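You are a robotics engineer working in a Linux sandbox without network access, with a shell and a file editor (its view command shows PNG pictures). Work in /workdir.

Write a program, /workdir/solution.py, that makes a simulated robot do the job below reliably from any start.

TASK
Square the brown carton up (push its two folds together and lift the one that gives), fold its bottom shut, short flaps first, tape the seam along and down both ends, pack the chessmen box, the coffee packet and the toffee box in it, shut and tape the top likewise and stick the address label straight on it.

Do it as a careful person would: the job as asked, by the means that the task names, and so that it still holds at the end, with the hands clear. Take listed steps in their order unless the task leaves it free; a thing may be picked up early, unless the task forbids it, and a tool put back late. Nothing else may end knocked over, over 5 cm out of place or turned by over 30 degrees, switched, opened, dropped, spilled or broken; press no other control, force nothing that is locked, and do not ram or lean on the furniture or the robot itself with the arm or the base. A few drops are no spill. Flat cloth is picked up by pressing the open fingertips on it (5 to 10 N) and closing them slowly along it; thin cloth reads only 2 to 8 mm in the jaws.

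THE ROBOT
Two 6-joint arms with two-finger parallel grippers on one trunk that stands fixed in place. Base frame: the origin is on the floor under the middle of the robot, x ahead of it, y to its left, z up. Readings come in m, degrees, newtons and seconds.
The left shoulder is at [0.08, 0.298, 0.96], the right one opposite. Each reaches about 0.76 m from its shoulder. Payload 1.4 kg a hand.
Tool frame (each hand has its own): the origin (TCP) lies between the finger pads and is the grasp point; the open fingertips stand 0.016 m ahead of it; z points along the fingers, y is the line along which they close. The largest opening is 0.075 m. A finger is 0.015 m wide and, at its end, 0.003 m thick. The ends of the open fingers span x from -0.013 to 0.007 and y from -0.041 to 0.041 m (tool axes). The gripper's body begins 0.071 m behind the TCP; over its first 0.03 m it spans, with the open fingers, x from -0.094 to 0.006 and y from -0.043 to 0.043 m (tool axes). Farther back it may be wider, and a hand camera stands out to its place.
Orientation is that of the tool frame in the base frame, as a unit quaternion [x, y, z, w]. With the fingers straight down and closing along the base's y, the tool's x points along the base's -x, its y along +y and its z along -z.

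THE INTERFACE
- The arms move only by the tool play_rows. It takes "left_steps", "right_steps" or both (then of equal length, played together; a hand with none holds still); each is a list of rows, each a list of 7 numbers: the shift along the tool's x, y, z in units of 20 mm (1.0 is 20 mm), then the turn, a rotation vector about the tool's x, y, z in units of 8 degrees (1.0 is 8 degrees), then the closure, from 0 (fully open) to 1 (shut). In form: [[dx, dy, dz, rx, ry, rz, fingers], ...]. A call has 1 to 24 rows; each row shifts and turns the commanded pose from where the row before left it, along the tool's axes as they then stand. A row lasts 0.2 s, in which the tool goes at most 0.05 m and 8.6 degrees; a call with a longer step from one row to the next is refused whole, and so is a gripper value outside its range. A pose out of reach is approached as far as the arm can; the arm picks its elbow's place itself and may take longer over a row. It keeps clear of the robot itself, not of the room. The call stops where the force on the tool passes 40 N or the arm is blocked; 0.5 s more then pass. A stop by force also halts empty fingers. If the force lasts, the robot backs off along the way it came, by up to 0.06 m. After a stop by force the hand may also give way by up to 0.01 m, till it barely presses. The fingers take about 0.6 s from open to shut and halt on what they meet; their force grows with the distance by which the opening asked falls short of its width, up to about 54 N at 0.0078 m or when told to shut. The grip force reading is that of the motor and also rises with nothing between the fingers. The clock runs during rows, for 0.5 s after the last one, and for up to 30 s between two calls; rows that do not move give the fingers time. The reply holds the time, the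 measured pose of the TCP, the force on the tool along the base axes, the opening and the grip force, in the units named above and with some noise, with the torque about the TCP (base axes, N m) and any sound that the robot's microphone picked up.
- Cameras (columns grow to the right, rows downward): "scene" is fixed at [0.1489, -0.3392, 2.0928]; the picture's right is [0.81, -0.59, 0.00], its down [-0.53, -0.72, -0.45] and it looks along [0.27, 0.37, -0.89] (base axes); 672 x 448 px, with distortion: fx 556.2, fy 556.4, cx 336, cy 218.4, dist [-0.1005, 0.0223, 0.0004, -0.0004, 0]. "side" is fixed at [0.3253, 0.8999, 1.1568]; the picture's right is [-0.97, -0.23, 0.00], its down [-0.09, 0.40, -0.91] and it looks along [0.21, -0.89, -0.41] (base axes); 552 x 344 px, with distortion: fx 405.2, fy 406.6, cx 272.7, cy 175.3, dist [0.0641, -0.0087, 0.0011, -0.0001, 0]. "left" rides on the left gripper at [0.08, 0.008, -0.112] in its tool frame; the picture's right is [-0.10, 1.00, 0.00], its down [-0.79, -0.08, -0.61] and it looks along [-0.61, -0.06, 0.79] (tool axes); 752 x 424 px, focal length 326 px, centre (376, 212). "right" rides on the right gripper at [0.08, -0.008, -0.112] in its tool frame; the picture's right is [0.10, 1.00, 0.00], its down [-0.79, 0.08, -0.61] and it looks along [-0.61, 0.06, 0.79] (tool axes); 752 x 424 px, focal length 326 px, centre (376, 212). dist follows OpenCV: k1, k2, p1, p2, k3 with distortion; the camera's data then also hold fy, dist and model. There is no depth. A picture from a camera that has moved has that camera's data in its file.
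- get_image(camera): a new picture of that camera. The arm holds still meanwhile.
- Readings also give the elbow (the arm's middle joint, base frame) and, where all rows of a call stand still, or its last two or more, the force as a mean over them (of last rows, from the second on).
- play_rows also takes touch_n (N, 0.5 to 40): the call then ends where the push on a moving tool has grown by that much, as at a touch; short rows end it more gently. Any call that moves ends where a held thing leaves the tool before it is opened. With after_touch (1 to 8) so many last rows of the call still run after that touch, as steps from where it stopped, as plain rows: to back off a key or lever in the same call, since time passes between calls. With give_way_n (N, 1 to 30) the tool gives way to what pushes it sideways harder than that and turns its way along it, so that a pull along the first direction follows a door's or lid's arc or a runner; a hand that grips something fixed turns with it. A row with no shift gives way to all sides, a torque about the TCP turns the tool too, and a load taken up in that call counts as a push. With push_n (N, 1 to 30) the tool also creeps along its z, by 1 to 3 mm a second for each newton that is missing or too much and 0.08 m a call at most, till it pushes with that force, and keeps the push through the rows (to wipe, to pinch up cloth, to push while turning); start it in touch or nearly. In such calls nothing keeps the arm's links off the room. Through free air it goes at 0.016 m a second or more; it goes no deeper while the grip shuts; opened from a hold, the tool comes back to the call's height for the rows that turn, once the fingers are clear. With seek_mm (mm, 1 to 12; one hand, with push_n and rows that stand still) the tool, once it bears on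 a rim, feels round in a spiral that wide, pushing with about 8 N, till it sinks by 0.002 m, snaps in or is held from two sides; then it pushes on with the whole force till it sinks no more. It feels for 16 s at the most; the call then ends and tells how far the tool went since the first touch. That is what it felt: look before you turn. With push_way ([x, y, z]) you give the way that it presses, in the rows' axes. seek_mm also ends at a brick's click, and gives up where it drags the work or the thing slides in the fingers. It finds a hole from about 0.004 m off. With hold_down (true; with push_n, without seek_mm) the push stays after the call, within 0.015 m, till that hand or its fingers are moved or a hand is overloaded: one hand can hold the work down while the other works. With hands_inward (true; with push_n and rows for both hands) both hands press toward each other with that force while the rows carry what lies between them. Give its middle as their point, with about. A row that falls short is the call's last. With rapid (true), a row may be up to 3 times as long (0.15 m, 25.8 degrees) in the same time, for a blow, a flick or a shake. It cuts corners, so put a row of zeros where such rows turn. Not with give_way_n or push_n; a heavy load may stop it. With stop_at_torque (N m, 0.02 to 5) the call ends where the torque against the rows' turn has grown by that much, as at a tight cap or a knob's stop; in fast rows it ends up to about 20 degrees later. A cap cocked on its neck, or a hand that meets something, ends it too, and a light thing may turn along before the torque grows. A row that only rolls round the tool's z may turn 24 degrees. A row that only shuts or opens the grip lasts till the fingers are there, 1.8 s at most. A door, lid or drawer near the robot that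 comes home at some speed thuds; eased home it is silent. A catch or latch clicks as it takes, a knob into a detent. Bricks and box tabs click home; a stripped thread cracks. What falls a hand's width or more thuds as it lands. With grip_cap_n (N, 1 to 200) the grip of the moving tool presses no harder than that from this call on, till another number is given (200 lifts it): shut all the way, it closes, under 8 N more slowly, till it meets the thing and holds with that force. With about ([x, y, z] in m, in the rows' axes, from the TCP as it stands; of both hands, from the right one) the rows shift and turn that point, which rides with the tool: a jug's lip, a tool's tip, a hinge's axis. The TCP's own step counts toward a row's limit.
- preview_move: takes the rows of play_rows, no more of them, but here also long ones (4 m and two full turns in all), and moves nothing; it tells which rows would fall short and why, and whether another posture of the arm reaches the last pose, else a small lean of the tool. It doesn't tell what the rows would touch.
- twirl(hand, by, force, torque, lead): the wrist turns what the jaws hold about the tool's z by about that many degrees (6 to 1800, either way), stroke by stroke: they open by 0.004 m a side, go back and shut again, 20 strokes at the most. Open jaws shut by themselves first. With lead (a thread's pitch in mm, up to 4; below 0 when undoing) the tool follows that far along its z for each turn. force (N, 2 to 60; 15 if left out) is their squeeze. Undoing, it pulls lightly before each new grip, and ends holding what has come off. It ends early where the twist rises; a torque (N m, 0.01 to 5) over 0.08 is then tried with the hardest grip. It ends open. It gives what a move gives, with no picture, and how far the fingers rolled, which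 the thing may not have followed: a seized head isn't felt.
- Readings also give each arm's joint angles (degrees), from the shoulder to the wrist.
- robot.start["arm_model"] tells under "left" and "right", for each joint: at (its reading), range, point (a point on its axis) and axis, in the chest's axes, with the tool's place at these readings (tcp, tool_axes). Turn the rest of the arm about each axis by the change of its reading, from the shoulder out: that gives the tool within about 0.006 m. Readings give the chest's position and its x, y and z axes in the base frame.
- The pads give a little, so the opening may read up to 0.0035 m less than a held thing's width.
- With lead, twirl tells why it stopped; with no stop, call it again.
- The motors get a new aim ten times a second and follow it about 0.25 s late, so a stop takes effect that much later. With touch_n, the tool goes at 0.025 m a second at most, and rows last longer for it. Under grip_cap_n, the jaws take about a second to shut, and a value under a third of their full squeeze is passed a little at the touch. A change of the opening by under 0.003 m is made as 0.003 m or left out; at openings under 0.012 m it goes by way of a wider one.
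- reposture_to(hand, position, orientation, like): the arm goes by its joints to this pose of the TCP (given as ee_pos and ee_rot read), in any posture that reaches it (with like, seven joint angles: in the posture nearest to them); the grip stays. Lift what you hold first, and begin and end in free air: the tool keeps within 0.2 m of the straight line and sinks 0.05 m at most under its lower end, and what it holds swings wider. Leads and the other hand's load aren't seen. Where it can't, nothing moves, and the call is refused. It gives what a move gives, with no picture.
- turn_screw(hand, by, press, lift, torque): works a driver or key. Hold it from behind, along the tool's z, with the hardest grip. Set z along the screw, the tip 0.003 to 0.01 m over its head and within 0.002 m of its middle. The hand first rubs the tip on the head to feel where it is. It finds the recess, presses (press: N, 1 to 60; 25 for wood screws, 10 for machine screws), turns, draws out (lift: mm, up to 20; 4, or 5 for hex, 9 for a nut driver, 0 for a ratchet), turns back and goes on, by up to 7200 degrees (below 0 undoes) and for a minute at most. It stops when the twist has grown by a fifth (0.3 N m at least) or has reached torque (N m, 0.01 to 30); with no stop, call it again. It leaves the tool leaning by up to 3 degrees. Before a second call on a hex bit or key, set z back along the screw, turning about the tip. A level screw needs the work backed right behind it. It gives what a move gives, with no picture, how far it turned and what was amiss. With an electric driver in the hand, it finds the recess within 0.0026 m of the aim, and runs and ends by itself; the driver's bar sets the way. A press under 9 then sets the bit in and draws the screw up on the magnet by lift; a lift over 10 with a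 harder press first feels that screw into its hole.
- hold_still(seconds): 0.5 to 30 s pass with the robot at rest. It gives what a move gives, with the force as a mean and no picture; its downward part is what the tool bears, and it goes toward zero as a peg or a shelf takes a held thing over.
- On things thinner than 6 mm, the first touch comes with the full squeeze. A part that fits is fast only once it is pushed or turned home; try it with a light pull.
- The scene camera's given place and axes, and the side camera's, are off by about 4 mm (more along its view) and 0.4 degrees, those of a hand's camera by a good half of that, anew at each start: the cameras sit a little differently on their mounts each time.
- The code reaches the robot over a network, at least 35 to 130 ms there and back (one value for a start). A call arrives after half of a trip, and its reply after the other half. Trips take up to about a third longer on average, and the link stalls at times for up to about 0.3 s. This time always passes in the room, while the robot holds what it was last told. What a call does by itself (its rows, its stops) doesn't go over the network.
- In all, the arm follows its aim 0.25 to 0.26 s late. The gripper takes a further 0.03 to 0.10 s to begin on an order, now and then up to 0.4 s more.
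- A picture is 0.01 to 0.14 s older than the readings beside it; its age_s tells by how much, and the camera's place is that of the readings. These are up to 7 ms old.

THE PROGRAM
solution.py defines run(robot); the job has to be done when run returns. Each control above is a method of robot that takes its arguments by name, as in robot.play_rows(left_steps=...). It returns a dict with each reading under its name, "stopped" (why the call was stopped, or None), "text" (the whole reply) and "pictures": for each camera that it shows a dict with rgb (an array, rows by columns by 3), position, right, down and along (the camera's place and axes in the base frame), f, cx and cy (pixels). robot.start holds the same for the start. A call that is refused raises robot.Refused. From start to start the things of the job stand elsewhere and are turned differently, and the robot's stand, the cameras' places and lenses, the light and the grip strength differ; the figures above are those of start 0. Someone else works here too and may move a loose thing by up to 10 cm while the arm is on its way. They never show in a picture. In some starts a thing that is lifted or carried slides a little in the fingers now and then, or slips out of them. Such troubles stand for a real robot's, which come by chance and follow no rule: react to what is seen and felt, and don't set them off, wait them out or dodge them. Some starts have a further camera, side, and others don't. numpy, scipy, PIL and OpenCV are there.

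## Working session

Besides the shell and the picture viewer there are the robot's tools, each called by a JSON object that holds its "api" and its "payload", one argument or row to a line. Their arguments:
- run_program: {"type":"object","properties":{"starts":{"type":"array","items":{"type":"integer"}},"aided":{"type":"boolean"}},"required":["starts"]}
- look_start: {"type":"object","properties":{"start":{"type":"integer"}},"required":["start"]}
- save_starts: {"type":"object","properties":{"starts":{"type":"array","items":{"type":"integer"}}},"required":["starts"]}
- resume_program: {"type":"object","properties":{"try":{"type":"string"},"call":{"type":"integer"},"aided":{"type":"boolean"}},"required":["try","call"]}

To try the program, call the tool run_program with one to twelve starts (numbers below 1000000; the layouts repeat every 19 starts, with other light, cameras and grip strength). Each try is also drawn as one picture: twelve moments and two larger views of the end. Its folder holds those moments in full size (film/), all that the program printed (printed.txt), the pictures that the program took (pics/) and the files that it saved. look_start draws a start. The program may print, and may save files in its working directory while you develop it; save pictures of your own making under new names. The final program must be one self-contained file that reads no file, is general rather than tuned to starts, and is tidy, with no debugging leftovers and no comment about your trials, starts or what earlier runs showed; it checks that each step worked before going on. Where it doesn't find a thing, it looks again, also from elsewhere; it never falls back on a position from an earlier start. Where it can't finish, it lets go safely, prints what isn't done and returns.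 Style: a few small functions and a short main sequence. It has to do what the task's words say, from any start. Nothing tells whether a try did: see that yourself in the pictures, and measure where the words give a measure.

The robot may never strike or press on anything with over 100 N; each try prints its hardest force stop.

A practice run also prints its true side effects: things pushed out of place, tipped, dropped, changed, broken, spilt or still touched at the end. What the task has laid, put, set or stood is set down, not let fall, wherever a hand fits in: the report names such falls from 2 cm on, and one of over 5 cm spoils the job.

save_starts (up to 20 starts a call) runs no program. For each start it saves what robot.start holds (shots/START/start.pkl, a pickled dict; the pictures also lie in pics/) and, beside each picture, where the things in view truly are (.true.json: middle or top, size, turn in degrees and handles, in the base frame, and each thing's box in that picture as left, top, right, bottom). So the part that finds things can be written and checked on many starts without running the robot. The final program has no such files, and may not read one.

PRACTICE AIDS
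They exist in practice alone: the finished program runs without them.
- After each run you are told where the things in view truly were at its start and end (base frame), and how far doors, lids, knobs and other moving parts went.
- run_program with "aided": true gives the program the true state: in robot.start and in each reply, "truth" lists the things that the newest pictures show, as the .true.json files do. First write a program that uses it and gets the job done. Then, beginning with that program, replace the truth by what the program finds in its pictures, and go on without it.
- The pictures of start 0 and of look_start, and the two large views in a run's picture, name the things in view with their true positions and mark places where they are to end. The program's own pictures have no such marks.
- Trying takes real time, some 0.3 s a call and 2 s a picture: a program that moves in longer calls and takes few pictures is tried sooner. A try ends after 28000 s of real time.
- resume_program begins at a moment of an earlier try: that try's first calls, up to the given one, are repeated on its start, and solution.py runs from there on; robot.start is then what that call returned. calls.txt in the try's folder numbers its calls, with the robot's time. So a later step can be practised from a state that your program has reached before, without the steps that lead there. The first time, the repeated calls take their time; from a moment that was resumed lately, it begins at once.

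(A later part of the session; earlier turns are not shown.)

```bash
cd /workdir; cat src/20_vision.py src/22_carton.py src/25_gun.py src/35_square.py src/40_handle.py
```

```text
class View:
    """A picture, its camera and the part of it that the robot doesn't hide."""

    def __init__(self, picture):
        R = np.column_stack([picture[k] for k in ("right", "down", "along")])
        self.pose = self.given = pose(picture["position"], Rot.from_matrix(R).as_matrix())
        self.focal = np.array([picture["f"], picture.get("fy", picture["f"])])
        self.centre = np.array([picture["cx"], picture["cy"]]) - 0.5
        self.dist = picture.get("dist", np.zeros(5))
        self.rgb = cv2.GaussianBlur(picture["rgb"].astype(np.float32), (0, 0), 0.7)
        grey = (np.ptp(self.rgb, axis=2) < 0.2 * self.rgb.max(2)) & (self.rgb.max(2) > 90) & (self.rgb.max(2) < 250)
        if grey.sum() > 2000:
            cast = np.median(self.rgb[grey] / self.rgb[grey].mean(1, keepdims=True), axis=0)
            self.rgb /= cast
        self.free = np.ones(self.rgb.shape[:2], np.uint8)

    def pixels(self, p):
        """Where points in the camera's own frame show."""
        k1, k2, p1, p2, k3 = self.dist
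        x, y = np.moveaxis(np.clip(p[..., :2] / np.maximum(p[..., 2:], 0.004), -20, 20), -1, 0)
        r = np.minimum(x * x + y * y, 1.5)
        g = 1 + r * (k1 + r * (k2 + r * k3))
        return np.stack([x * g + 2 * p1 * x * y + p2 * (r + 2 * x * x), y * g + p1 * (r + 2 * y * y) + 2 * p2 * x * y], -1) * self.focal + self.centre

    def local(self, p):
        return at(inv(self.pose), p)

    def project(self, p):
        return self.pixels(self.local(p))

    def cover(self, shapes):
        """The mask of convex shapes, given by their corners in the camera's frame."""
        mask = np.zeros_like(self.free)
        for shape in shapes:
            if shape[:, 2].max() > 0.004:
                cv2.fillConvexPoly(mask, cv2.convexHull(np.round(self.pixels(shape) * 8).astype(np.int32)), 1, shift=3)
        return mask


def sample(image, uv):
    flat = np.asarray(uv, np.float32).reshape(len(uv), -1, 2)
    return cv2.remap(image, flat[..., 0], flat[..., 1], cv2.INTER_LINEAR).reshape(np.shape(uv)[:-1] + image.shape[2:])


def ramp(value, low, high):
    return np.clip((value - low) / (high - low), 0, 1)


def brown(rgb):
    r, g, b = np.moveaxis(rgb, -1, 0)
    hue = (g - b) / np.maximum(r - b, 1)
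    return (ramp((r - b) / (r + 12), 0.1, 0.5) * ramp(hue, 0.33, 0.5)).astype(np.float32)


def outline(view, boxes, spacing=5):
    """Points on the silhouette of boxes, as weights on their corners, with their outward normals."""
    corners = boxes.reshape(-1, 3)
    pairs = (EDGES + 8 * np.arange(len(boxes))[:, None, None]).reshape(-1, 2)
    pairs = pairs[(corners[pairs, 2] > 0.02).all(1)]
    ends = view.pixels(corners)[pairs]
    along = ends[:, 1] - ends[:, 0]
    length = np.linalg.norm(along, axis=1)
    counts = np.minimum(length / spacing, 60).astype(int) * (length > 2 * spacing)
    edge = np.repeat(np.arange(len(pairs)), counts)
    if not len(edge):
        return np.zeros((0, len(corners))), np.zeros((0, 2))
    s = np.concatenate([(np.arange(n) + 0.5) / n for n in counts if n])
    weights = np.zeros((len(edge), len(corners)))
    weights[np.arange(len(edge))[:, None], pairs[edge]] = np.column_stack([1 - s, s])
    uv = view.pixels(weights @ corners)
    normal = along[edge][:, ::-1] * [1, -1] / length[edge, None]
    covered = np.zeros((2, len(uv)), bool)
    for box in boxes:
        hull = cv2.convexHull(view.pixels(box).astype(np.float32))[:, 0]
        side = np.roll(hull, -1, 0) - hull
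        for k, sign in enumerate((1, -1)):
            for gap in (0.05, 3):
                d = (uv + sign * gap * normal)[:, None] - hull
                covered[k] |= (side[:, 0] * d[..., 1] - side[:, 1] * d[..., 0] >= 0).all(1)
    normal[covered[0]] *= -1
    keep = covered[0] != covered[1]
    return weights[keep], normal[keep]


def match(view, score, uv, normal, reach):
    """For each outline point, the nearest clear fall of the score along its normal, and whether there is one."""
    if not len(uv):
        return uv, np.zeros(0, bool), np.zeros(0, bool)
    steps = np.arange(-reach - 4, reach + 4.1, 0.5)
    line = uv[:, None] + steps[:, None] * normal[:, None]
    values, free = sample(score, line), sample(view.free.astype(np.float32), line) > 0.99
    near = values[:, 5:-11] + values[:, 7:-9] - values[:, 9:-7] - values[:, 11:-5]
    wide = (values[:, :-16] - values[:, 16:]) * (free[:, :-16] & free[:, 16:])
    best = np.argmax((near + wide) * (wide > 0.3) * (1 - 0.5 * (steps[8:-8] / reach) ** 2), axis=1)
    rows = np.arange(len(uv))
    found = (wide[rows, best] > 0.3) & (best > 0) & (best < near.shape[1] - 1)
    return line[rows, best + 8], found, free[:, len(steps) // 2]


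def fit(views, scores, model, x, spread, reaches, prior=None):
    """Adjust x until model(x), boxes in each camera's frame, lies on the pictured outlines.

    Returns x, the share of the outline that is met in each view, and what is left of x's spread."""
    x, spread = np.array(x, float), np.array(spread, float)
    prior = x.copy() if prior is None else prior
    for reach in reaches:
        seen, shown = [], []
        for view, score, boxes in zip(views, scores, model(x)):
            weights, normal = outline(view, boxes)
            target, found, free = match(view, score, view.pixels(weights @ boxes.reshape(-1, 3)), normal, reach)
            seen.append((weights[found], normal[found], target[found]))
            shown.append(free.sum())

        def misses(x):
            return [((v.pixels(w @ b.reshape(-1, 3)) - t) * n).sum(1) for v, b, (w, n, t) in zip(views, model(x), seen)]

        for _ in range(2):
            r = np.concatenate(misses(x))
            J = np.column_stack([(np.concatenate(misses(x + 0.01 * d)) - r) / 0.01 for d in np.diag(spread)])
            step = np.zeros(len(x))
            for scale in (reach / 2, reach / 4, reach / 5, reach / 5):
                w = 0.3 / (1 + ((r + J @ step) / scale) ** 2) / max(1, reach / 6) ** 2
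                H = J.T * w @ J + np.eye(len(x))
                step = -np.linalg.solve(H, J.T @ (w * r) + (x - prior) / spread)
            x += step * spread
    met = np.array([(np.abs(r) < 2).sum() / max(n, 12) for r, n in zip(misses(x), shown)])
    return x, met, np.sqrt(np.diag(inv(H))) * spread


def nudge(x):
    """A pose from a shift and a rotation vector in degrees."""
    return pose(x[:3], Rot.from_rotvec(np.radians(x[3:6])).as_matrix())


TABLE = 0.74
LONG, WIDE, CARD, FLAP = 0.22, 0.15, 0.0035, 0.075
RIM = (0.0507, 0.047)


class Carton:
    """x runs along the seam and z along the tube. Sides 0 to 3 face -y, +x, +y and -x; folds are in degrees, inward."""

    def __init__(self, T, angle=90, under=(0, 0, 0, 0), over=(0, 0, 0, 0)):
        self.pose, self.angle, self.under, self.over = T, angle, np.array(under, float), np.array(over, float)

    def wall(self, side):
        """The frame at the middle of a wall's inner face, with y inward."""
        middle = (-WIDE / 2 * turn(Z, self.angle) @ X, LONG / 2 * X)[side % 2]
        return self.pose @ spun(Z, side // 2 * 180) @ pose(middle, turn(Z, side % 2 * self.angle))

    def flap(self, side, fold=None, under=False):
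        """The frame at the middle of a flap's crease, with y inward and z along the flap."""
        fold = (self.under if under else self.over)[side] if fold is None else fold
        return self.wall(side) @ spun(Y, 180 * under) @ pose(RIM[side % 2] * Z, turn(X, -fold))

    def boxes(self):
        boxes = []
        for side in range(4):
            half, rim = (LONG, WIDE)[side % 2] / 2, RIM[side % 2]
            boxes.append(at(self.wall(side), block((-half, half), (-CARD, 0), (-rim, rim))))
            boxes += [at(self.flap(side, under=under), block((0.003 - half, half - 0.003), (-CARD, 0), (0, FLAP))) for under in (True, False)]
        return np.array(boxes)

    def moved(self, T):
        return Carton(T, self.angle, self.under, self.over)

    def renamed(self, R):
        """The same carton, described in that one of its frames which is nearest to these axes."""
        order = [2, 1, 0, 3]
        flipped = Carton(self.pose @ spun(X, 180), 180 - self.angle, self.over[order], self.under[order])
        turned = [Carton(c.pose @ spun(Z, 180), c.angle, np.roll(c.under, 2), np.roll(c.over, 2)) for c in (self, flipped)]
        return max([self, flipped] + turned, key=lambda c: np.sum(c.pose[:3, :3] * R))


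def on_flap(along, out, skew, facing):
    """The tool's pose in a flap's frame, with the jaws on its two faces."""
    return tip((along, -CARD / 2, out), turn(Y, skew) @ aim(-Z, facing * X))


ROLLER, ROLL, RADIUS = np.array([0.231, -0.033, 0]), np.array([0.128, 0.026, 0]), 0.012
GUN = np.array([block((-0.06, 0.066), (-0.01, 0.01), (-0.017, 0.017)), ROLLER + block((-0.03, 0.012), (-0.012, 0.026), (-0.029, 0.026))]
               + [ROLL + block((-0.051, 0.051), (-0.021, 0.021), (-0.029, 0.026)) @ turn(Z, a) for a in (0, 45, 90, 135)])


def gun_at(roller, way, slope):
    """The gun's pose with its roller here, drawn along this way with its handle raised by so many degrees."""
    nose = -turn(np.cross(way, Z), slope) @ way
    return tip(roller, aim(np.cross(Z, way), nose), ROLLER)


def gun_grip(lean, facing=1):
    """The tool's pose in the gun's frame, with its camera toward the nose or (facing -1) away from it."""
    return tip((0.055 if facing > 0 else 0.005 + 0.001 * lean, 0, -0.019), turn(Y, -lean) @ aim(-Z, facing * X))


def square(b, room, shift=0.08):
    """Push the flat carton's folds together, lift the right one and bend the tube past square so that it stays."""
    flat = room.things["carton"]
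    F = flat.wall(0) @ pose((-LONG / 2, -CARD, 0), aim(Y, -Z))

    def left(y, z=0.0, force=(0, 0, 0)):
        return Step(F @ tip((0, y, z), turn(X, -30) @ DOWN, (0, -0.003, TIP)), F[:3, :3] @ force)

    def right(y, z, force=(0, 0, 0)):
        return Step(F @ tip((0, y, z), turn(X, 30) @ DOWN, (0, -0.0375, TIP)), F[:3, :3] @ force, (0, -0.0375, TIP))

    def folds(angle, force):
        a, y = np.radians(angle), -shift * ramp(angle, 20, 90)
        across = np.array([0, LONG + WIDE * np.cos(a), -WIDE * np.sin(a)])
        return left(y + 0.002, 0.01 * ramp(angle, 8, 30), -force * unit(across)), right(y - across[1], -across[2] - 0.003, force * unit(across))

    b.closure.update(left=1, right=0)
    span = LONG + WIDE
    room.travel("left", left(0.012, 0.02).T)
    room.travel("right", right(-span - 0.012, 0.025).T)
    b.move(left=[left(0.012, 0.002), left(0.002, 0.002), left(0.002, 0, -3 * Z)], right=[right(-span - 0.012, 0.002), right(-span, 0.002)], speed=0.04)
    b.move(left=left(0.002, 0, (0, -8, -3)), right=right(-span, 0.002, 8 * Y))
    check(b, room, "pushed")
    for part in (((6, 8), (7, 17)), ((12, 12), (16, 9), (20, 8), (30, 6)), [(a, 4) for a in range(40, 101, 10)]):
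        steps = [folds(*step) for step in part]
        b.move(left=[s[0] for s in steps], right=[s[1] for s in steps], speed=0.07)
        check(b, room, part[-1])

    def over(angle, force, roll):
        a = np.radians(angle)
        R = leaning(45 * ramp(roll, 0.2, 1), 32 + 18 * roll, 12 - 17 * ramp(roll, 0, 0.5))
        T = F @ tip((0, 0.065 - shift - LONG - WIDE * np.cos(a), WIDE * np.sin(a) + 2 * CARD), R, (0.007, 0.0375, TIP))
        return Step(T, -force * Z, (0, 0.0375, TIP))

    b.move(left=left(0.004 - shift, 0.01), right=over(100, 0, 0), speed=0.06)
    b.move(right=over(102, 8, 0))
    check(b, room, "on top")
    b.move(left=[left(0.02 - shift, 0.04), left(0.2 - shift, 0.11)])
    b.move(right=[over(a, 8, (a - 102) / 33) for a in range(105, 136, 5)], speed=0.08)
    check(b, room, "over")
    b.wait(20)
    b.move(right=[over(a, 3, 1) for a in range(135, 89, -5)] + [up(over(90, 0, 1).T, 0.04)], speed=0.08)
    room.things["carton"] = Carton(F @ pose((0, -shift - LONG / 2, WIDE / 2 + CARD), aim(-X, -Y)))
    check(b, room, "square")


HOLD = on_flap(-0.03, 0.055, -52, -1)


def low_way(carton, goal, lift=0.02):
    """Poses of the carton on a way to the goal that just clears the table."""
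    poses = [blend(carton.pose, goal, s) for s in np.linspace(0, 1, 9)]
    return [up(T, TABLE + lift - carton.moved(T).boxes()[..., 2].min()) for T in poses]


def stand(b, room, goal, tilt=24):
    """Scoop the lying carton up by its upper flap and stand it; the right hand keeps its grip."""
    carton = room.things["carton"]
    ready = carton.flap(2, 0) @ pose(0.065 * Z) @ spun(X, tilt) @ pose(-0.065 * Z) @ HOLD
    edge = carton.flap(0, under=True) @ pose((0, -CARD, FLAP * (carton.under[0] < 45)))
    tipped = [edge @ spun(X, t) @ inv(edge) @ carton.pose for t in np.linspace(0, tilt, 4)]
    grip = inv(carton.pose) @ carton.flap(2, 0) @ HOLD
    b.closure["right"] = 0.35
    room.travel("right", back(ready, 0.07), keep=0.015)
    b.move(right=ready, speed=0.06)
    b.grip("right", 0.8, 2)
    b.move(right=[tip(at(T @ grip, TIP * Z), ready[:3, :3]) for T in tipped], speed=0.08)
    b.grip("right", 1, 4, grip_cap_n=200)
    end = goal @ spun(Z, 180)
    b.move(right=[T @ grip for T in low_way(carton.moved(tipped[-1]), end)], speed=0.1, spin=25)
    b.move(right=end @ grip, speed=0.04)
    room.things["carton"] = carton.moved(end).renamed(goal[:3, :3])


def quarter_turn(b, room, place, squeeze=11):
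    """Roll the carton a quarter round its seam: the right fingertips drive one end wall, the left ones are the pivot on the other."""
    carton = room.things["carton"]
    A = carton.pose
    level = pose(A[:3, 3], aim(Z, A[:3, 0]))
    goal = place @ spun(X, 90) @ inv(level) @ A
    goal = up(goal, TABLE - carton.moved(goal).boxes()[..., 2].min())
    drive = tip((-LONG / 2 - CARD, 0, -0.008), (inv(A) @ level)[:3, :3] @ turn(X, -45) @ leaning(0, 56), (0, 0, TIP))

    def hands(poses, force=0.0, away=0.0):
        pivots = [tip(at(T, (LONG / 2 + CARD + 0.003 + away, 0, -0.008)), aim(Z, T[:3, 0]) @ leaning(-90, 58, -36), (0.002, 0, TIP)) for T in poses]
        return dict(left=[Step(P, -force * T[:3, 0]) for P, T in zip(pivots, poses)], right=[Step(T @ pose(-away * X) @ drive, force * T[:3, 0]) for T in poses])

    b.closure.update(left=1, right=0)
    for hand, steps in hands([A], away=0.025).items():
        room.travel(hand, steps[0].T, keep=0.02)
    b.move(**hands([A]), speed=0.04)
    b.move(**hands([A], squeeze))
    check(b, room, "squeezed")
    for T in low_way(carton, goal, 0.035):
        b.move(**hands([T], squeeze), speed=0.1, spin=30)
        if not hasattr(b, "dry"):
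            b.last = P, a, f = true_carton({t["name"]: t for t in b.now["truth"]}, getattr(b, "last", None))
            P = Carton(P).renamed(T[:3, :3]).pose
            print("   err", ((P - T)[:3, 3] * 1000).round(), Rot.from_matrix((inv(T) @ P)[:3, :3]).as_rotvec(degrees=True).round(), "tips", *(at(inv(P) @ b.tool("right"), [(0, -0.039, TIP), (0, 0.039, TIP)]) * 1000).round(), (at(inv(P) @ b.tool("left"), (0, 0, TIP)) * 1000).round())
    check(b, room, "turned")
    b.move(**hands([goal], squeeze), speed=0.04)
    check(b, room, "down")
    b.move(**hands([goal]))
    b.move(**hands([goal], away=0.025), speed=0.06)
    room.things["carton"] = carton.moved(goal)
    check(b, room, "free")
```

```bash
cd /workdir; cat src/45_fold.py src/50_tape.py src/90_debug.py; cat exp/gun.py exp/e12.py exp/e19.py
```

```text
def pusher(carton, side, fold, along, R, finger=0.0, out=0.058):
    """A fingertip that pushes on the outside of a flap; R is in the carton's axes."""
    flap = carton.flap(side, fold)
    T = tip(at(flap, (along, -CARD - 0.003, out)), carton.pose[:3, :3] @ R, (0.002, finger, TIP - 0.002))
    return Step(T, (6, 4)[side % 2] * ramp(fold, -1, 10) * flap[:3, 1])


def leaning(azimuth, lean, tilt=0):
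    """Tool axes with the fingers pointing down and toward an azimuth, the camera behind and below them."""
    return turn(Z, azimuth) @ turn(Y, -lean) @ turn(X, tilt) @ DOWN


def fold_short(b, room, deep=160, wait=10):
    """The left hand creases the far short flap well in, then folds the near one and holds it."""
    c = room.things["carton"]
    way = [c.flap(1, a) @ on_flap(-0.005, 0.053, 38, 1) for a in range(0, 51, 10)]
    b.closure["left"] = 0.3
    room.travel("left", back(way[0], 0.05), keep=0.02)
    b.move(left=way[0], speed=0.08)
    b.grip("left", 1, 3, grip_cap_n=200)
    check(b, room, "gripped")
    upright, aside = c.flap(0, 0) @ HOLD, c.flap(0, -12) @ HOLD
    b.move(left=way, right=[blend(upright, aside, s) for s in np.linspace(0, 1, 6)], spin=25)
    check(b, room, "rolled")
    b.move(left=way[3], right=upright)
    b.grip("left", 0.6, 2)
    b.move(left=back(way[3], 0.05), speed=0.1)
    b.closure["left"], c.over[1] = 1, 25
    check(b, room, "free")
    folds = np.linspace(0, deep, 17)
    way = [pusher(c, 1, a, np.interp(a, (50, 90), (-0.04, -0.005)), leaning(0, np.interp(a, (0, 90, 160), (0, 15, 25)), np.interp(a, (30, 90), (-28, -8)))) for a in folds]
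    room.travel("left", way[0].T, keep=0.02)
    c.over[1] = 180
    b.move(left=way, right=[blend(upright, aside, ramp(a, 80, 120)) for a in folds], speed=0.07)
    check(b, room, "flap 1")
    b.wait(wait)
    b.move(left=[way[-3].T, way[-6].T, back(way[-7].T, 0.1)], right=[aside, upright], speed=0.1)
    c.over[1] = 90
    way = [pusher(c, 3, a, -0.025, leaning(-90, np.interp(a, (30, 90), (45, 27)), np.interp(a, (30, 90), (0, -20)))) for a in range(-20, 101, 10)]
    room.travel("left", up(way[0].T, 0.03), keep=0.02)
    c.over[3] = 100
    b.move(left=way, speed=0.07)
    check(b, room, "flap 3")
    b.move(left=back(way[-3].T, 0.1))
    c.over[3] = 55


def holder(carton, along, aside=0):
    """The right hand's pose with a fingertip on each shut flap."""
    return tip(at(carton.pose, (along, aside, RIM[0] + CARD)), carton.pose[:3, :3] @ leaning(52, 57), (0.007, 0, TIP))


def fold_long(b, room):
    c = room.things["carton"]
    way = [pusher(c, 2, a, 0.075, leaning(-90, 50)) for a in range(-20, 91, 10)]
    room.travel("left", way[0].T, keep=0.02)
    astride = c.flap(0, 0) @ pose(0.012 * Y) @ HOLD
    b.closure["right"] = 0.63
    b.move(right=astride, speed=0.03)
    down = [pusher(c, 3, a, 0.065, c.pose[:3, :3].T @ astride[:3, :3], out=0.05) for a in range(20, 101, 10)]
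    b.move(right=[up(down[0].T, 0.01), down[0].T, down[2].T] + down[4:], speed=0.08)
    c.over[2:] = 90
    check(b, room, "astride")
    inward = c.pose[:3, 1]
    b.move(left=way, right=[Step(down[-1].T, down[-1].wrench[:3] - 0.7 * (s.wrench[:3] @ inward) * inward) for s in way], speed=0.07)
    check(b, room, "flap 2")
    again = [pusher(c, 2, a, -0.085, leaning(-95, 55)).T for a in range(30, 91, 15)]
    b.move(left=[s.T for s in way[:4:-1]] + again + [Step(again[-1], -15 * Z)], speed=0.1)
    check(b, room, "again")
    way = [pusher(c, 0, a, np.interp(a, (40, 90), (0.06, 0.07)), leaning(np.interp(a, (20, 90), (25, 52)), 57), finger=-0.039) for a in range(0, 91, 15)]
    roll = [c.flap(0, a) @ on_flap(-0.055, 0.053, -58, -1) for a in range(0, 51, 10)]
    b.move(right=[astride, roll[0]], speed=0.08)
    b.grip("right", 1, 3)
    b.move(right=roll, spin=25)
    check(b, room, "rolled")
    b.move(right=roll[3])
    b.grip("right", 0.6, 2)
    b.move(right=pose(0.04 * c.flap(0, 30)[:3, 2]) @ roll[3])
    c.over[0] = 26
    b.closure["right"] = 0
    b.move(right=up(way[0].T, 0.03))
    c.over[0] = 90
    b.move(right=way + [Step(holder(c, 0.04), -18 * Z)], speed=0.07)
    check(b, room, "flap 0")
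    b.move(left=back(b.goal["left"].T, 0.08))
    check(b, room, "held")


def tape(b, room, B):
    """The left hand draws the gun up the near end, along the seam and down the far end; the right hand holds the carton."""
    c = room.things["carton"]
    end = LONG / 2 + CARD + RADIUS

    def roller(x, z, slope, force=(0, 0, 0)):
        return Step(c.pose @ gun_at((x, 0, z + RIM[0] + CARD), X, slope) @ B, c.pose[:3, :3] @ force, at(inv(B), ROLLER))

    def rep(tag):
        if hasattr(b, "dry"):
            return print(tag)
        P = at(inv(c.pose) @ b.tool("left") @ inv(B), ROLLER) - (RIM[0] + CARD) * Z
        print(tag, "#", b.robot.n, (P * 1000).round(), (b.force("left") @ c.pose[:3, :3]).round(), b.now.get("heard", ""))
        for k in getattr(b, "cams", ()):
            b.picture(k)

    room.travel("left", roller(-end - 0.025, -0.055, 84).T, keep=0.02)
    b.move(left=[roller(-end, -0.055, 84), roller(-end, -0.055, 84, 6 * X)], speed=0.03, rest=3)
    b.move(left=roller(-end, -0.008, 84, 5.5 * X), speed=0.03)
    rep("up")
    b.move(left=[roller(-end, -0.002, 84, 2 * X), roller(0.005 - end, RADIUS, 80, X), roller(-0.1, RADIUS, 72, 0.5 * X), roller(-0.1, RADIUS, 72, -12 * Z)], speed=0.03)
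    rep("top")
    b.move(right=[b.goal["right"].T, up(b.goal["right"].T, 0.02), up(holder(c, 0, -0.17), 0.03)], speed=0.1)
    b.move(left=[roller(-0.03, RADIUS, 62, (0.5, 0, -12)), roller(0.09, RADIUS, 50, (0.5, 0, -12))], speed=0.04)
    rep("end")
    b.move(right=[up(holder(c, -0.02), 0.03), holder(c, -0.02), Step(holder(c, -0.02), -18 * Z)], speed=0.1)
    b.move(left=[roller(0.108, RADIUS, 48, -6 * Z), roller(0.115, RADIUS, 47), roller(end + 0.012, RADIUS, 45)], speed=0.03)
    rep("past")
    b.move(left=[roller(end + 0.012, -0.008, 43), roller(end, -0.008, 43), roller(end, -0.01, 43, -6 * X)], speed=0.03)
    rep("corner")
    b.move(left=roller(end, -0.062, 43, -6 * X), speed=0.03)
    rep("down")
    for s in (52, 60, 68):
        b.move(left=roller(end, -0.062, s, -6 * X), speed=0.03)
        rep(s)
    b.move(left=roller(end + 0.005, -0.062, 68), speed=0.03)
    rep("off")
    b.move(left=roller(end + 0.03, -0.062, 68), speed=0.03)
    rep("away")


np.set_printoptions(precision=4, suppress=True, linewidth=200)


def show(b, tag="", hands=HANDS):
    for h in hands:
        T, G = b.tool(h), b.goal[h].T
        print(f"{tag} #{getattr(b.robot,'n','')} {h[0]} tip={at(T,(0,0,TIP))} lag={np.round((at(T,(0,0,TIP))-at(G,(0,0,TIP)))*1000,1)} a={apart(T,G)[1]:.1f} F={b.force(h)} o={b.now[h+'_opening']} m={b.arm[h].solve(T)[1]:.0f}")


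def begin(robot, first=0):
    robot = Logged(robot, first)
    b = robot.body = Body(robot, MODEL)
    b.arm["left"].offset = np.array([-1.55, 0.03, 0.53, -0.66, -3.37, -1.76])
    b.arm["right"].offset = np.array([-1.76, 0.96, 0.08, 0.68, -3.25, -1.65])
    b.goal = {h: Step(b.tool(h)) for h in HANDS}
    return b


def tell(b, only=""):
    for t in b.truth or []:
        if only in t["name"]:
            print("   T", {k: v for k, v in t.items() if k not in ("box", "moves", "shut_open")})


def lookat(target, way, dist, up=-X):
    """Tool pose whose camera looks along way at target."""
    C = pose([0.08, 0, -0.112], aim([-0.61, 0, 0.79], X))
    return pose(np.array(target) - dist * unit(way), aim(way, up)) @ inv(C)


def state(b, tag="", cams=("scene",)):
    T = {}
    for c in cams:
        b.picture(c)
        T.update({t["name"]: t for t in b.truth or []})
    if not cams:
        T.update({t["name"]: t for t in b.now.get("truth") or []})
    short = lambda n: "".join(w[0] for w in n.split()[2:])
    c = T.get("brown carton", {})
    print(f"{tag} t={b.now['time']:.0f} C={c.get('centre')} y={c.get('yaw')} t={c.get('tilt')}", " ".join(f"{short(n)}={t['now']:.0f}" for n, t in sorted(T.items(), key=lambda a: short(a[0])[::-1]) if "now" in t))
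    return T


import pickle


class Logged:
    """Counts and records the calls."""

    def __init__(self, robot, first=0):
        self.robot, self.start, self.Refused, self.n, self.log, self.body = robot, robot.start, robot.Refused, first, [], None

    def __getattr__(self, name):
        def call(**k):
            r = getattr(self.robot, name)(**k)
            self.n += 1
            self.log.append(dict(n=self.n, name=name, told={h: self.body.told[h].copy() for h in HANDS} if self.body else None, args={a: v for a, v in k.items() if "steps" not in a}, **{a: v for a, v in r.items() if a not in ("pictures", "text")}))
            return r
        return call

    def save(self):
        pickle.dump(self.log, open("log.pkl", "wb"))
        print(" " * 3000)


def true_carton(T, last=None):
    """pose (z toward the true bottom), angle, folds of (true top, true bottom)."""
    sides = ("front", "right", "back", "left")
    angle = next((T[f"brown carton {s} wall"]["now"] for s in ("left", "right") if f"brown carton {s} wall" in T), 90)
    folds = [[T.get(f"brown carton {s} {e} flap", {}).get("now", last[2][k][i] if last else 0) for i, s in enumerate(sides)] for k, e in enumerate(("top", "bottom"))]
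    M = Carton(np.eye(4), angle, *folds).boxes().mean(1)
    names = [n for s in sides for n in ("brown carton" if s == "front" else f"brown carton {s} wall", f"brown carton {s} top flap", f"brown carton {s} bottom flap")]
    A, B = np.array([(m, T[n]["centre"]) for m, n in zip(M, names) if n in T]).transpose(1, 0, 2)
    R = Rot.align_vectors(B - B.mean(0), A - A.mean(0))[0].as_matrix()
    return pose(B.mean(0) - R @ A.mean(0), R), angle, folds


def room16(b):
    room = Room(b)
    box = lambda c, s, yaw: Thing(pose(c, turn(Z, yaw)), block(*[(-d / 2, d / 2) for d in s]))
    room.things = dict(table=Thing(np.eye(4), block((0.25, 1), (-0.6, 0.8), (0.5, 0.74))), leaflet=Thing(pose((0.7, 0.13, 0.74), turn(Y, 28)), block((0, 0.1), (-0.21, 0.21), (0, 0.3))), feeder=box((0.369, -0.255, 0.7775), (0.12, 0.142, 0.075), -90),
                       chess=box((0.528, -0.234, 0.761), (0.125, 0.055, 0.042), 90), coffee=box((0.655, -0.317, 0.76), (0.105, 0.056, 0.04), -19),
                       toffee=box((0.601, 0.009, 0.757), (0.09, 0.05, 0.034), 64), gun=box((0.504, 0.439, 0.769), (0.307, 0.125, 0.058), 10))
    return room


def cstate(b, room=None, tag="", cams=()):
    T = {t["name"]: t for t in b.now.get("truth") or []}
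    for c in cams:
        b.picture(c)
        T.update({t["name"]: t for t in b.truth or []})
    b.last = P, a, f = true_carton(T, getattr(b, "last", None))
    c = Carton(P, a, *f)
    if abs(P[2, 2]) > 0.7:
        c = c.renamed(turn(Z, 50))
    P = c.pose
    print(f"{tag} #{b.robot.n} c={P[:3,3].round(3)} yaw={np.degrees(np.arctan2(P[1,0],P[0,0])):.0f} z={P[:3,2].round(2)} a={c.angle:.0f} un={np.round(c.under)} ov={np.round(c.over)}")
    if room:
        room.things["carton"] = c
    return c


def run(robot):
    import traceback
    b = begin(robot, globals().get("FIRST", 0))
    if "left_opening" in robot.start:
        b.closure = {h: 1 if b.opening(h) < 0.003 or b.now[h + "_gripper_force"] > 8 else 1 - b.opening(h) / 0.075 for h in HANDS}
    try:
        test(b, room16(b))
    except Exception:
        print("".join(l[:150] + "\n" for l in traceback.format_exc().split("\n") if "~~" not in l and "^^" not in l))
    b.robot.save()


S = dict(left=1, right=-1)


def check(b, room, tag):
    if hasattr(b, "dry"):
        return print(tag)
    cstate(b, None, tag, getattr(b, "cams", ()))
    print("      ", *[f"{h[0]} lag={np.round((at(b.tool(h),(0,0,TIP))-at(b.goal[h].T,(0,0,TIP)))*1000)} a={apart(b.tool(h),b.goal[h].T)[1]:.1f} F={b.force(h).round()} o={b.opening(h)}" for h in HANDS])
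def gtrue(b):
    for c in ('side','scene'):
        b.picture(c)
        for t in b.truth or []:
            if 'gun' in t['name']: print('   gun',{k:v for k,v in t.items() if k not in('box','name','size')}); return
def park16(b,room):
    G=pose((0.415,0.406,0.769),turn(Z,10)); K=pose((0.33,0.62,0.769),turn(Z,-35))
    A=gun_grip(35,-1); B=gun_grip(10)
    print([round(b.arm['left'].solve(T)[1]) for T in (G@A,K@A,K@B,up(K@B,0.06))])
    b.closure['left']=0.3; room.travel('left',up(G@A,0.07)); b.move(left=G@A,speed=0.08); b.grip('left',1,5,grip_cap_n=200); show(b,'grip',['left'])
    b.load['left']=(3,at(inv(A),(0.1,0.01,0)))
    b.move(left=[up(G@A,0.04),up(K@A,0.04)],rest=3); show(b,'carry',['left']); gtrue(b)
    b.move(left=K@A,speed=0.05); b.load['left']=(0,Z); b.grip('left',0.3,3); b.move(left=up(K@A,0.08))
    room.things['gun']=Thing(K,GUN); gtrue(b)
    return K
def take16(b,room,K):
    B=gun_grip(10)
    b.closure['left']=0.3; room.travel('left',up(K@B,0.07)); b.move(left=K@B,speed=0.08); b.grip('left',1,5,grip_cap_n=200); show(b,'grip',['left'])
    b.load['left']=(3,at(inv(B),(0.1,0.01,0)))
    b.move(left=up(K@B,0.06),rest=3); show(b,'lift',['left'])
    del room.things['gun']; room.held['left']=np.c_[at(inv(B),[ROLL,ROLLER,(0.19,0,0),(-0.045,0,0)]),[0.058,0.03,0.035,0.022]]
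    return B
def have16(b,room):
    B=gun_grip(10); b.load['left']=(3,at(inv(B),(0.1,0.01,0)))
    del room.things['gun']; room.held['left']=np.c_[at(inv(B),[ROLL,ROLLER,(0.19,0,0),(-0.045,0,0)]),[0.058,0.03,0.035,0.022]]
    return B
def test(b,room):
    cstate(b,room,'',('scene','side'))
    K=park16(b,room)
    square(b,room); cstate(b,room,'',('side',))
    stand(b,room,pose((0.40,0.13,0.8657),turn(Z,48))); check(b,room,'stood')
    fold_short(b,room); fold_long(b,room)
    B=take16(b,room,K); cstate(b,room,'',('side',)); b.cams=('side',); tape(b,room,B)
FIRST=102
def test(b,room):
    K=pose((0.33,0.62,0.769),turn(Z,-35)); room.things['gun']=Thing(K,GUN)
    carton=room.things['carton']=Carton(pose((0.407,0.138,0.8657),turn(Z,47)),90,[0]*4,[90]*4)
    b.settle('left'); b.settle('right'); A=carton.pose
    for cl,cr,sq in ((0.7,0,11),(0.7,0,6),(0.7,1,8),(0.95,0,8)):
        drive = tip((-LONG / 2 - CARD, 0, -0.008), turn(X, -45) @ leaning(0, 56), (0, 0, TIP))
        def hands(poses, force=0.0, away=0.0):
            pivots = [tip(at(T, (LONG / 2 + CARD + 0.003 + away, 0, -0.008)), aim(Z, T[:3, 0]) @ leaning(-90, 58, -36), (0.002, -0.0375*(1-cl), TIP)) for T in poses]
            return dict(left=[Step(P, -force * T[:3, 0]) for P, T in zip(pivots, poses)], right=[Step(T @ pose(-away * X) @ drive, force * T[:3, 0]) for T in poses])
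        b.closure.update(left=cl,right=cr)
        for hand, steps in hands([A], away=0.025).items(): room.travel(hand, steps[0].T, keep=0.02,rest=3)
        b.move(**hands([A]), speed=0.04); b.move(**hands([A], sq)); print(cl,cr,sq)
        for T in (up(A,0.04),up(A,0.04)@spun(X,40),up(A,0.04)):
            b.move(**hands([T], sq), speed=0.1, spin=30)
            b.last = P, a, f = true_carton({t["name"]: t for t in b.now["truth"]}, getattr(b, "last", None))
            P = Carton(P).renamed(T[:3, :3]).pose
            print("   err", ((P - T)[:3, 3] * 1000).round(), Rot.from_matrix((inv(T) @ P)[:3, :3]).as_rotvec(degrees=True).round(), "tips", *(at(inv(P) @ b.tool("right"), [(0, -0.039*(1-cr), TIP), (0, 0.039*(1-cr), TIP)]) * 1000).round(), (at(inv(P) @ b.tool("left"), (0,-0.0375*(1-cl), TIP)) * 1000).round())
        b.move(**hands([A], sq),speed=0.04); b.move(**hands([A])); b.move(**hands([A],away=0.025))
```

```bash
cd /workdir; cat tools/p1.py tools/env.py tools/mk.sh tools/last.sh tools/pics.sh tools/side.py; cat /tmp/b.py; ls runs | tail -8
```

```text
exec(open('/workdir/tools/env.py').read())
b=begin(Fake(16)); room=room16(b); del room.things['toffee']
def put(h,T,gap=0.004):
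    R=b.arm[h].order(T,np.zeros(6)); b.now[h+'_ee_pos']=R[:3,3]; b.now[h+'_ee_rot']=Rot.from_matrix(R[:3,:3]).as_quat(); b.now[h+'_opening']=gap
def rate(h,T,skip=(),gap=0.004):
    q,m=b.arm[h].solve(T); return round(m),round(1000*room.gauge(h,skip,gap)(q))
def nearest(h,q,gap):
    A,r=room.shape(h,q,gap); r[:len(HAND)][HAND[:,2]>-0.04]=-1
    D={n:distances(A,t.boxes()).min(1)-r for n,t in room.things.items()}; D['trunk']=4*(distances(A,TRUNK).min(1)-r)
    n=min(D,key=lambda n:D[n].min()); k=D[n].argmin()
    return n+':'+('body' if k<23 else 'cam' if k<28 else 'finger' if k<len(HAND) else 'arm')
def dryplay(tracks,**o):
    for h,t in tracks.items():
        ms=[];cs=[];os_=[]
        gap=0.075*(1-b.closure[h]); other=HANDS[h=='left']
        g1=room.gauge(h,('fingers',other),gap); 
        B,rb=room.shape(other,b.joints(other))
        for k,s in enumerate(t):
            if other in tracks: B,rb=room.shape(other,b.arm[other].solve(tracks[other][k].T)[0],0.075*(1-b.closure[other]))
            q,m=b.arm[h].solve(s.T); ms.append(m); cs.append(g1(q)); A,ra=room.shape(h,q,gap); os_.append((cdist(A,B)-ra[:,None]-rb).min())
        print(f'     {h} rows {len(t)} margin {min(ms):.0f}@{np.argmin(ms)} room {1000*min(cs):.0f}@{np.argmin(cs)} {nearest(h,b.arm[h].solve(t[np.argmin(cs)].T)[0],gap)} other {1000*min(os_):.0f}@{np.argmin(os_)}',b.arm[h].solve(t[np.argmin(ms)].T)[0].round() if min(ms)<15 else '')
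        b.goal[h]=t[-1]; put(h,t[-1].T,gap)
b.play=dryplay; b.dry=True
b.wait=b.picture=lambda s:0
import sys,glob; sys.path.insert(0,'/workdir/tools')
from common import *
from mont import mont
for f in sorted(glob.glob('/workdir/src/*.py')): exec(compile(open(f).read(),f,'exec'))
class Fake:
    Refused=ValueError
    def __init__(s,n): s.start=pickle.load(open(f'/workdir/shots/{n}/start.pkl','rb'))
def truth0(s):
    T={}
    for c in ['scene','left','right','side']:
        for t in json.load(open(f'/workdir/shots/{s}/pics/000_{c}.true.json'))['things']: T[t['name']]=t
    return T
def line(im,pic,P,col=(0,255,0),closed=True,s=1):
    P=np.array(P); 
    if closed: P=np.vstack([P,P[:1]])
    for a,c in zip(P,P[1:]):
        uv=project(pic,np.linspace(a,c,12))
        for u,v in zip(uv,uv[1:]):
            if abs(u).max()<3000 and abs(v).max()<3000: cv2.line(im,tuple((((u+.5)*s-.5)*16).astype(int)),tuple((((v+.5)*s-.5)*16).astype(int)),col,1,cv2.LINE_AA,4)
def rect(t,z=None):
    T=pose(t['centre'],turn(Z,t['yaw'])); a,c,h=np.array(t['size'])/2
    return at(T,[[a,c,h],[-a,c,h],[-a,-c,h],[a,-c,h]])
def draw(view,boxes,col=(0,255,0),im=None,local=False):
    if im is None: im=np.clip(view.rgb[:,:,::-1]*(0.6+0.4*view.free[...,None]),0,255).astype(np.uint8).copy()
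    B=boxes if local else view.local(boxes)
    w,n=outline(view,B,2)
    for u in view.pixels(w@B.reshape(-1,3)):
        if 0<=u[0]<im.shape[1]-1 and 0<=u[1]<im.shape[0]-1: im[int(round(u[1])),int(round(u[0]))]=col
    return im
def rd(r,h): return pose(r[h+'_ee_pos'],Rot.from_quat(r[h+'_ee_rot']).as_matrix())
def jq(r,h): return np.array(r[h+'_joint angles'])[[0,1,3,4,5,6]]
def vec(T): return np.r_[T[:3,3]*1000,np.degrees(Rot.from_matrix(T[:3,:3]).as_rotvec())]
def flat0(s):
    T=truth0(s)
    return true_carton(T)[0]
def runpics(run,cam=None):
    """Views of a run's own pictures, hand cameras corrected by begin()'s offsets."""
    d=sorted(glob.glob(f'/workdir/runs/{run}*'))[0]; b=begin(Fake(16)); out=[]
    files=[f for f in sorted(glob.glob(d+'/pics/*.png'),key=lambda f:int(os.path.basename(f).split('_')[0])) if '/000_' not in f]
    L=pickle.load(open(d+'/log.pkl','rb')); files=files[-sum(r['name']=='get_image' for r in L):]
    for r in L:
        if 'left_ee_pos' in r: b.now=r
        if r['name']=='get_image':
            f=files.pop(0); p=loadpic(f); c=r['args']['camera']
            if c in HANDS:
                T=b.tool(c)@inv(b.read(c))@View(p).given; p.update(position=T[:3,3],right=T[:3,0],down=T[:3,1],along=T[:3,2])
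            p.update(file=f,cam=c,now=b.now,truth={t['name']:t for t in r.get('truth') or []})
            if cam in(None,c): out.append(p)
    return out
#!/bin/bash
cd /workdir; cat src/*.py "$@" > solution.py; python3 -m py_compile solution.py
#!/bin/bash
cd /workdir; d=$(ls -d runs/* | tail -1); n=${d%%_*}; for r in ${n}_*; do echo "== $r"; grep -v '^ *$' $r/printed.txt | cut -c1-${1:-190}; done
#!/bin/bash
# pics.sh N cols scale [grep] : montage of last N pictures of last run
cd /workdir; d=$(ls -d runs/* | tail -1); python3 tools/mont.py v/a.png $2 $3 $CROP $(ls -v $d/pics/*.png | grep -v /000_ | grep -E "${4:-.}" | tail -$1)
import cv2,glob,sys,os; sys.path.insert(0,'/workdir/tools')
from mont import mont
n=int(sys.argv[1]); crop=[int(x) for x in (sys.argv[2] if len(sys.argv)>2 else '190,30,430,230').split(',')]
d=sorted(glob.glob('/workdir/runs/*'))[-1]
f=sorted((x for x in glob.glob(d+'/pics/*side.png') if '/000_' not in x),key=lambda f:int(os.path.basename(f).split('_')[0]))[-n:]
mont(f,'/workdir/v/a.png',int(sys.argv[3]) if len(sys.argv)>3 else 3,float(sys.argv[4]) if len(sys.argv)>4 else 1.7,crop)
exec(open('/workdir/tools/p1.py').read())
for f in sys.argv[1:]: exec(open('/workdir/'+f).read())
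b.closure['left']=1
put('left',up(pose((0.33,0.62,0.769),turn(Z,-35))@gun_grip(20),0.06),0.022); put('right',holder(Carton(pose((0.41,0.13,0.8657),turn(Z,40))),0.04),0.075)
test(b,room)
047_start16
048_start16
049_start16
050_start16
051_start16
052_start16
053_start16
054_start16
```

View /workdir/v/layouts.png

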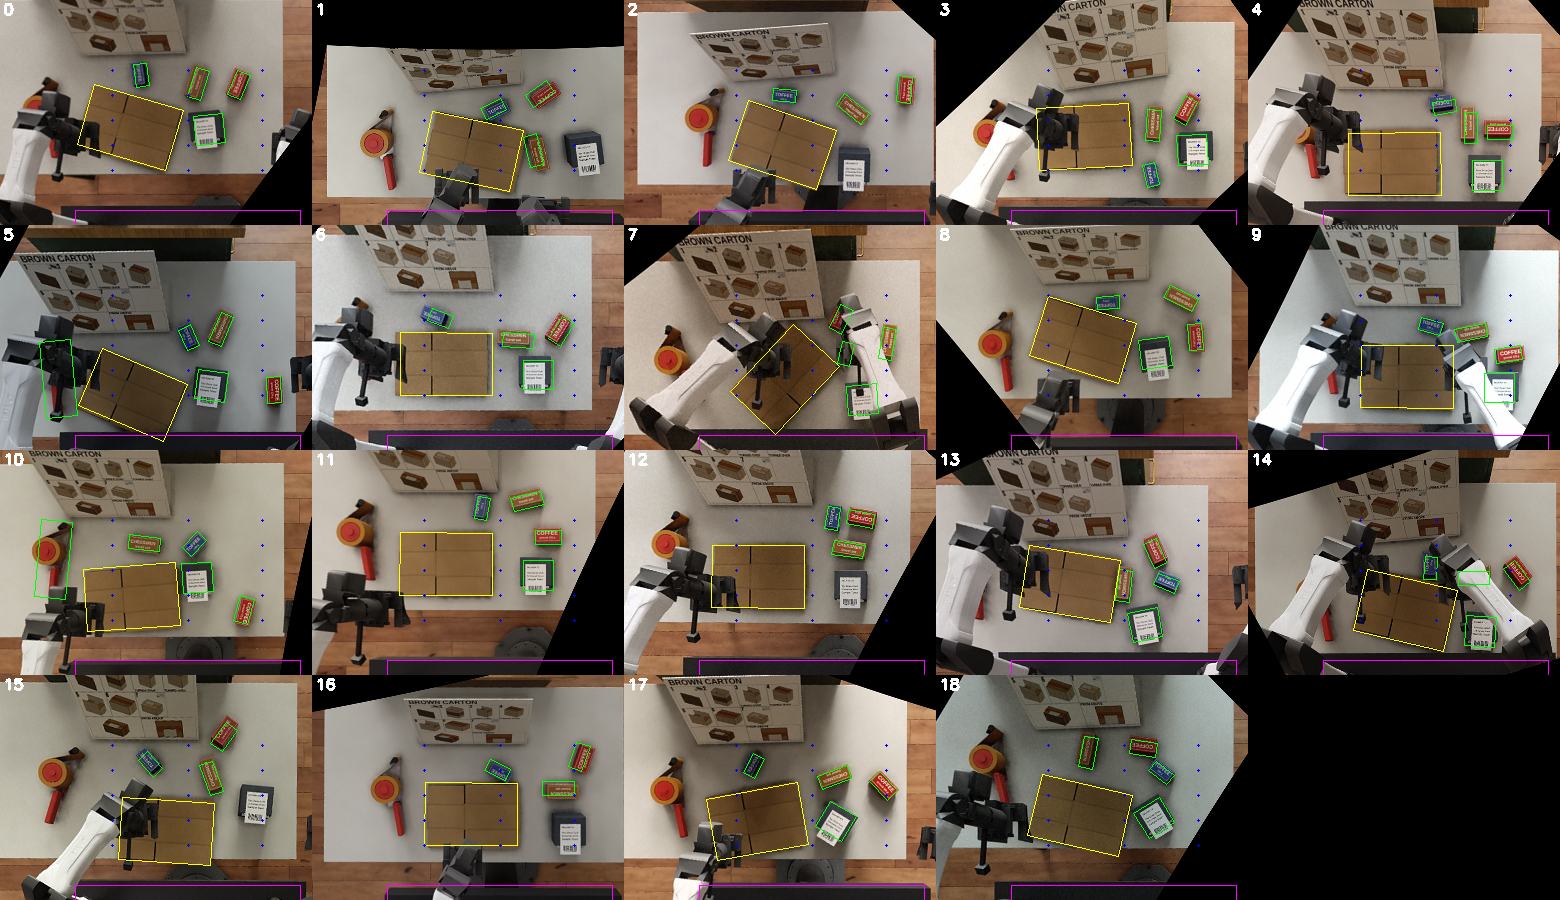

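```bash
cd /workdir; ls runs/051_start16 runs/051_start16/film; tools/last.sh 170
```

```text
runs/051_start16:
calls.txt
film
film.png
log.pkl
pics
printed.txt
solution.py

runs/051_start16/film:
00_0s.png
01_13s.png
02_34s.png
03_61s.png
04_80s.png
05_91s.png
06_122s.png
07_138s.png
08_168s.png
09_192s.png
10_228s.png
11_239s.png
== runs/054_start16
0.7 0 11
   err [ 4.  2. -4.] [-0. -1.  0.] tips [-115.  -26.   27.] [-115.   30.  -28.] [111.  -0.  -7.]
   err [ 1.  5. -3.] [-40.  -1.   1.] tips [-114.  -36.    7.] [-113.   41.   -1.] [111.   0.  -7.]
   err [ 2.  1. -3.] [ 0. -1.  1.] tips [-115.  -26.   27.] [-114.   29.  -29.] [111.  -0.  -7.]
0.7 0 6
   err [ 6. -1. -6.] [ 0. -2.  2.] tips [-116.  -19.   29.] [-115.   36.  -26.] [113.   1.  -7.]
   err [ 1.  3. -4.] [-40.  -2.   1.] tips [-115.  -35.    8.] [-114.   43.    1.] [113.   2.  -7.]
   err [ 4. -1. -4.] [ 0. -2.  2.] tips [-116.  -21.   28.] [-116.   34.  -27.] [113.   1.  -7.]
0.7 1 8
   err [ 4.  1. -6.] [-0. -2. -0.] tips [-115.    3.    3.] [-115.    3.    3.] [112.   2.  -8.]
   err [ 1.  4. -3.] [-40.  -2.   1.] tips [-114.    3.    3.] [-114.    3.    3.] [112.   2.  -7.]
   err [ 3.  1. -4.] [-0. -2. -0.] tips [-116.    2.    0.] [-116.    2.    0.] [112.   2.  -8.]
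0.95 0 8
   err [ 6. -1. -4.] [ 0. -1.  1.] tips [-116.  -20.   28.] [-116.   36.  -27.] [112.   3.  -7.]
   err [ 2.  2. -4.] [-40.  -1.   2.] tips [-115.  -32.    8.] [-113.   46.    1.] [112.   3.  -7.]
   err [ 5. -1. -3.] [ 0. -1.  1.] tips [-116.  -21.   27.] [-115.   34.  -28.] [112.   3.  -7.]
```

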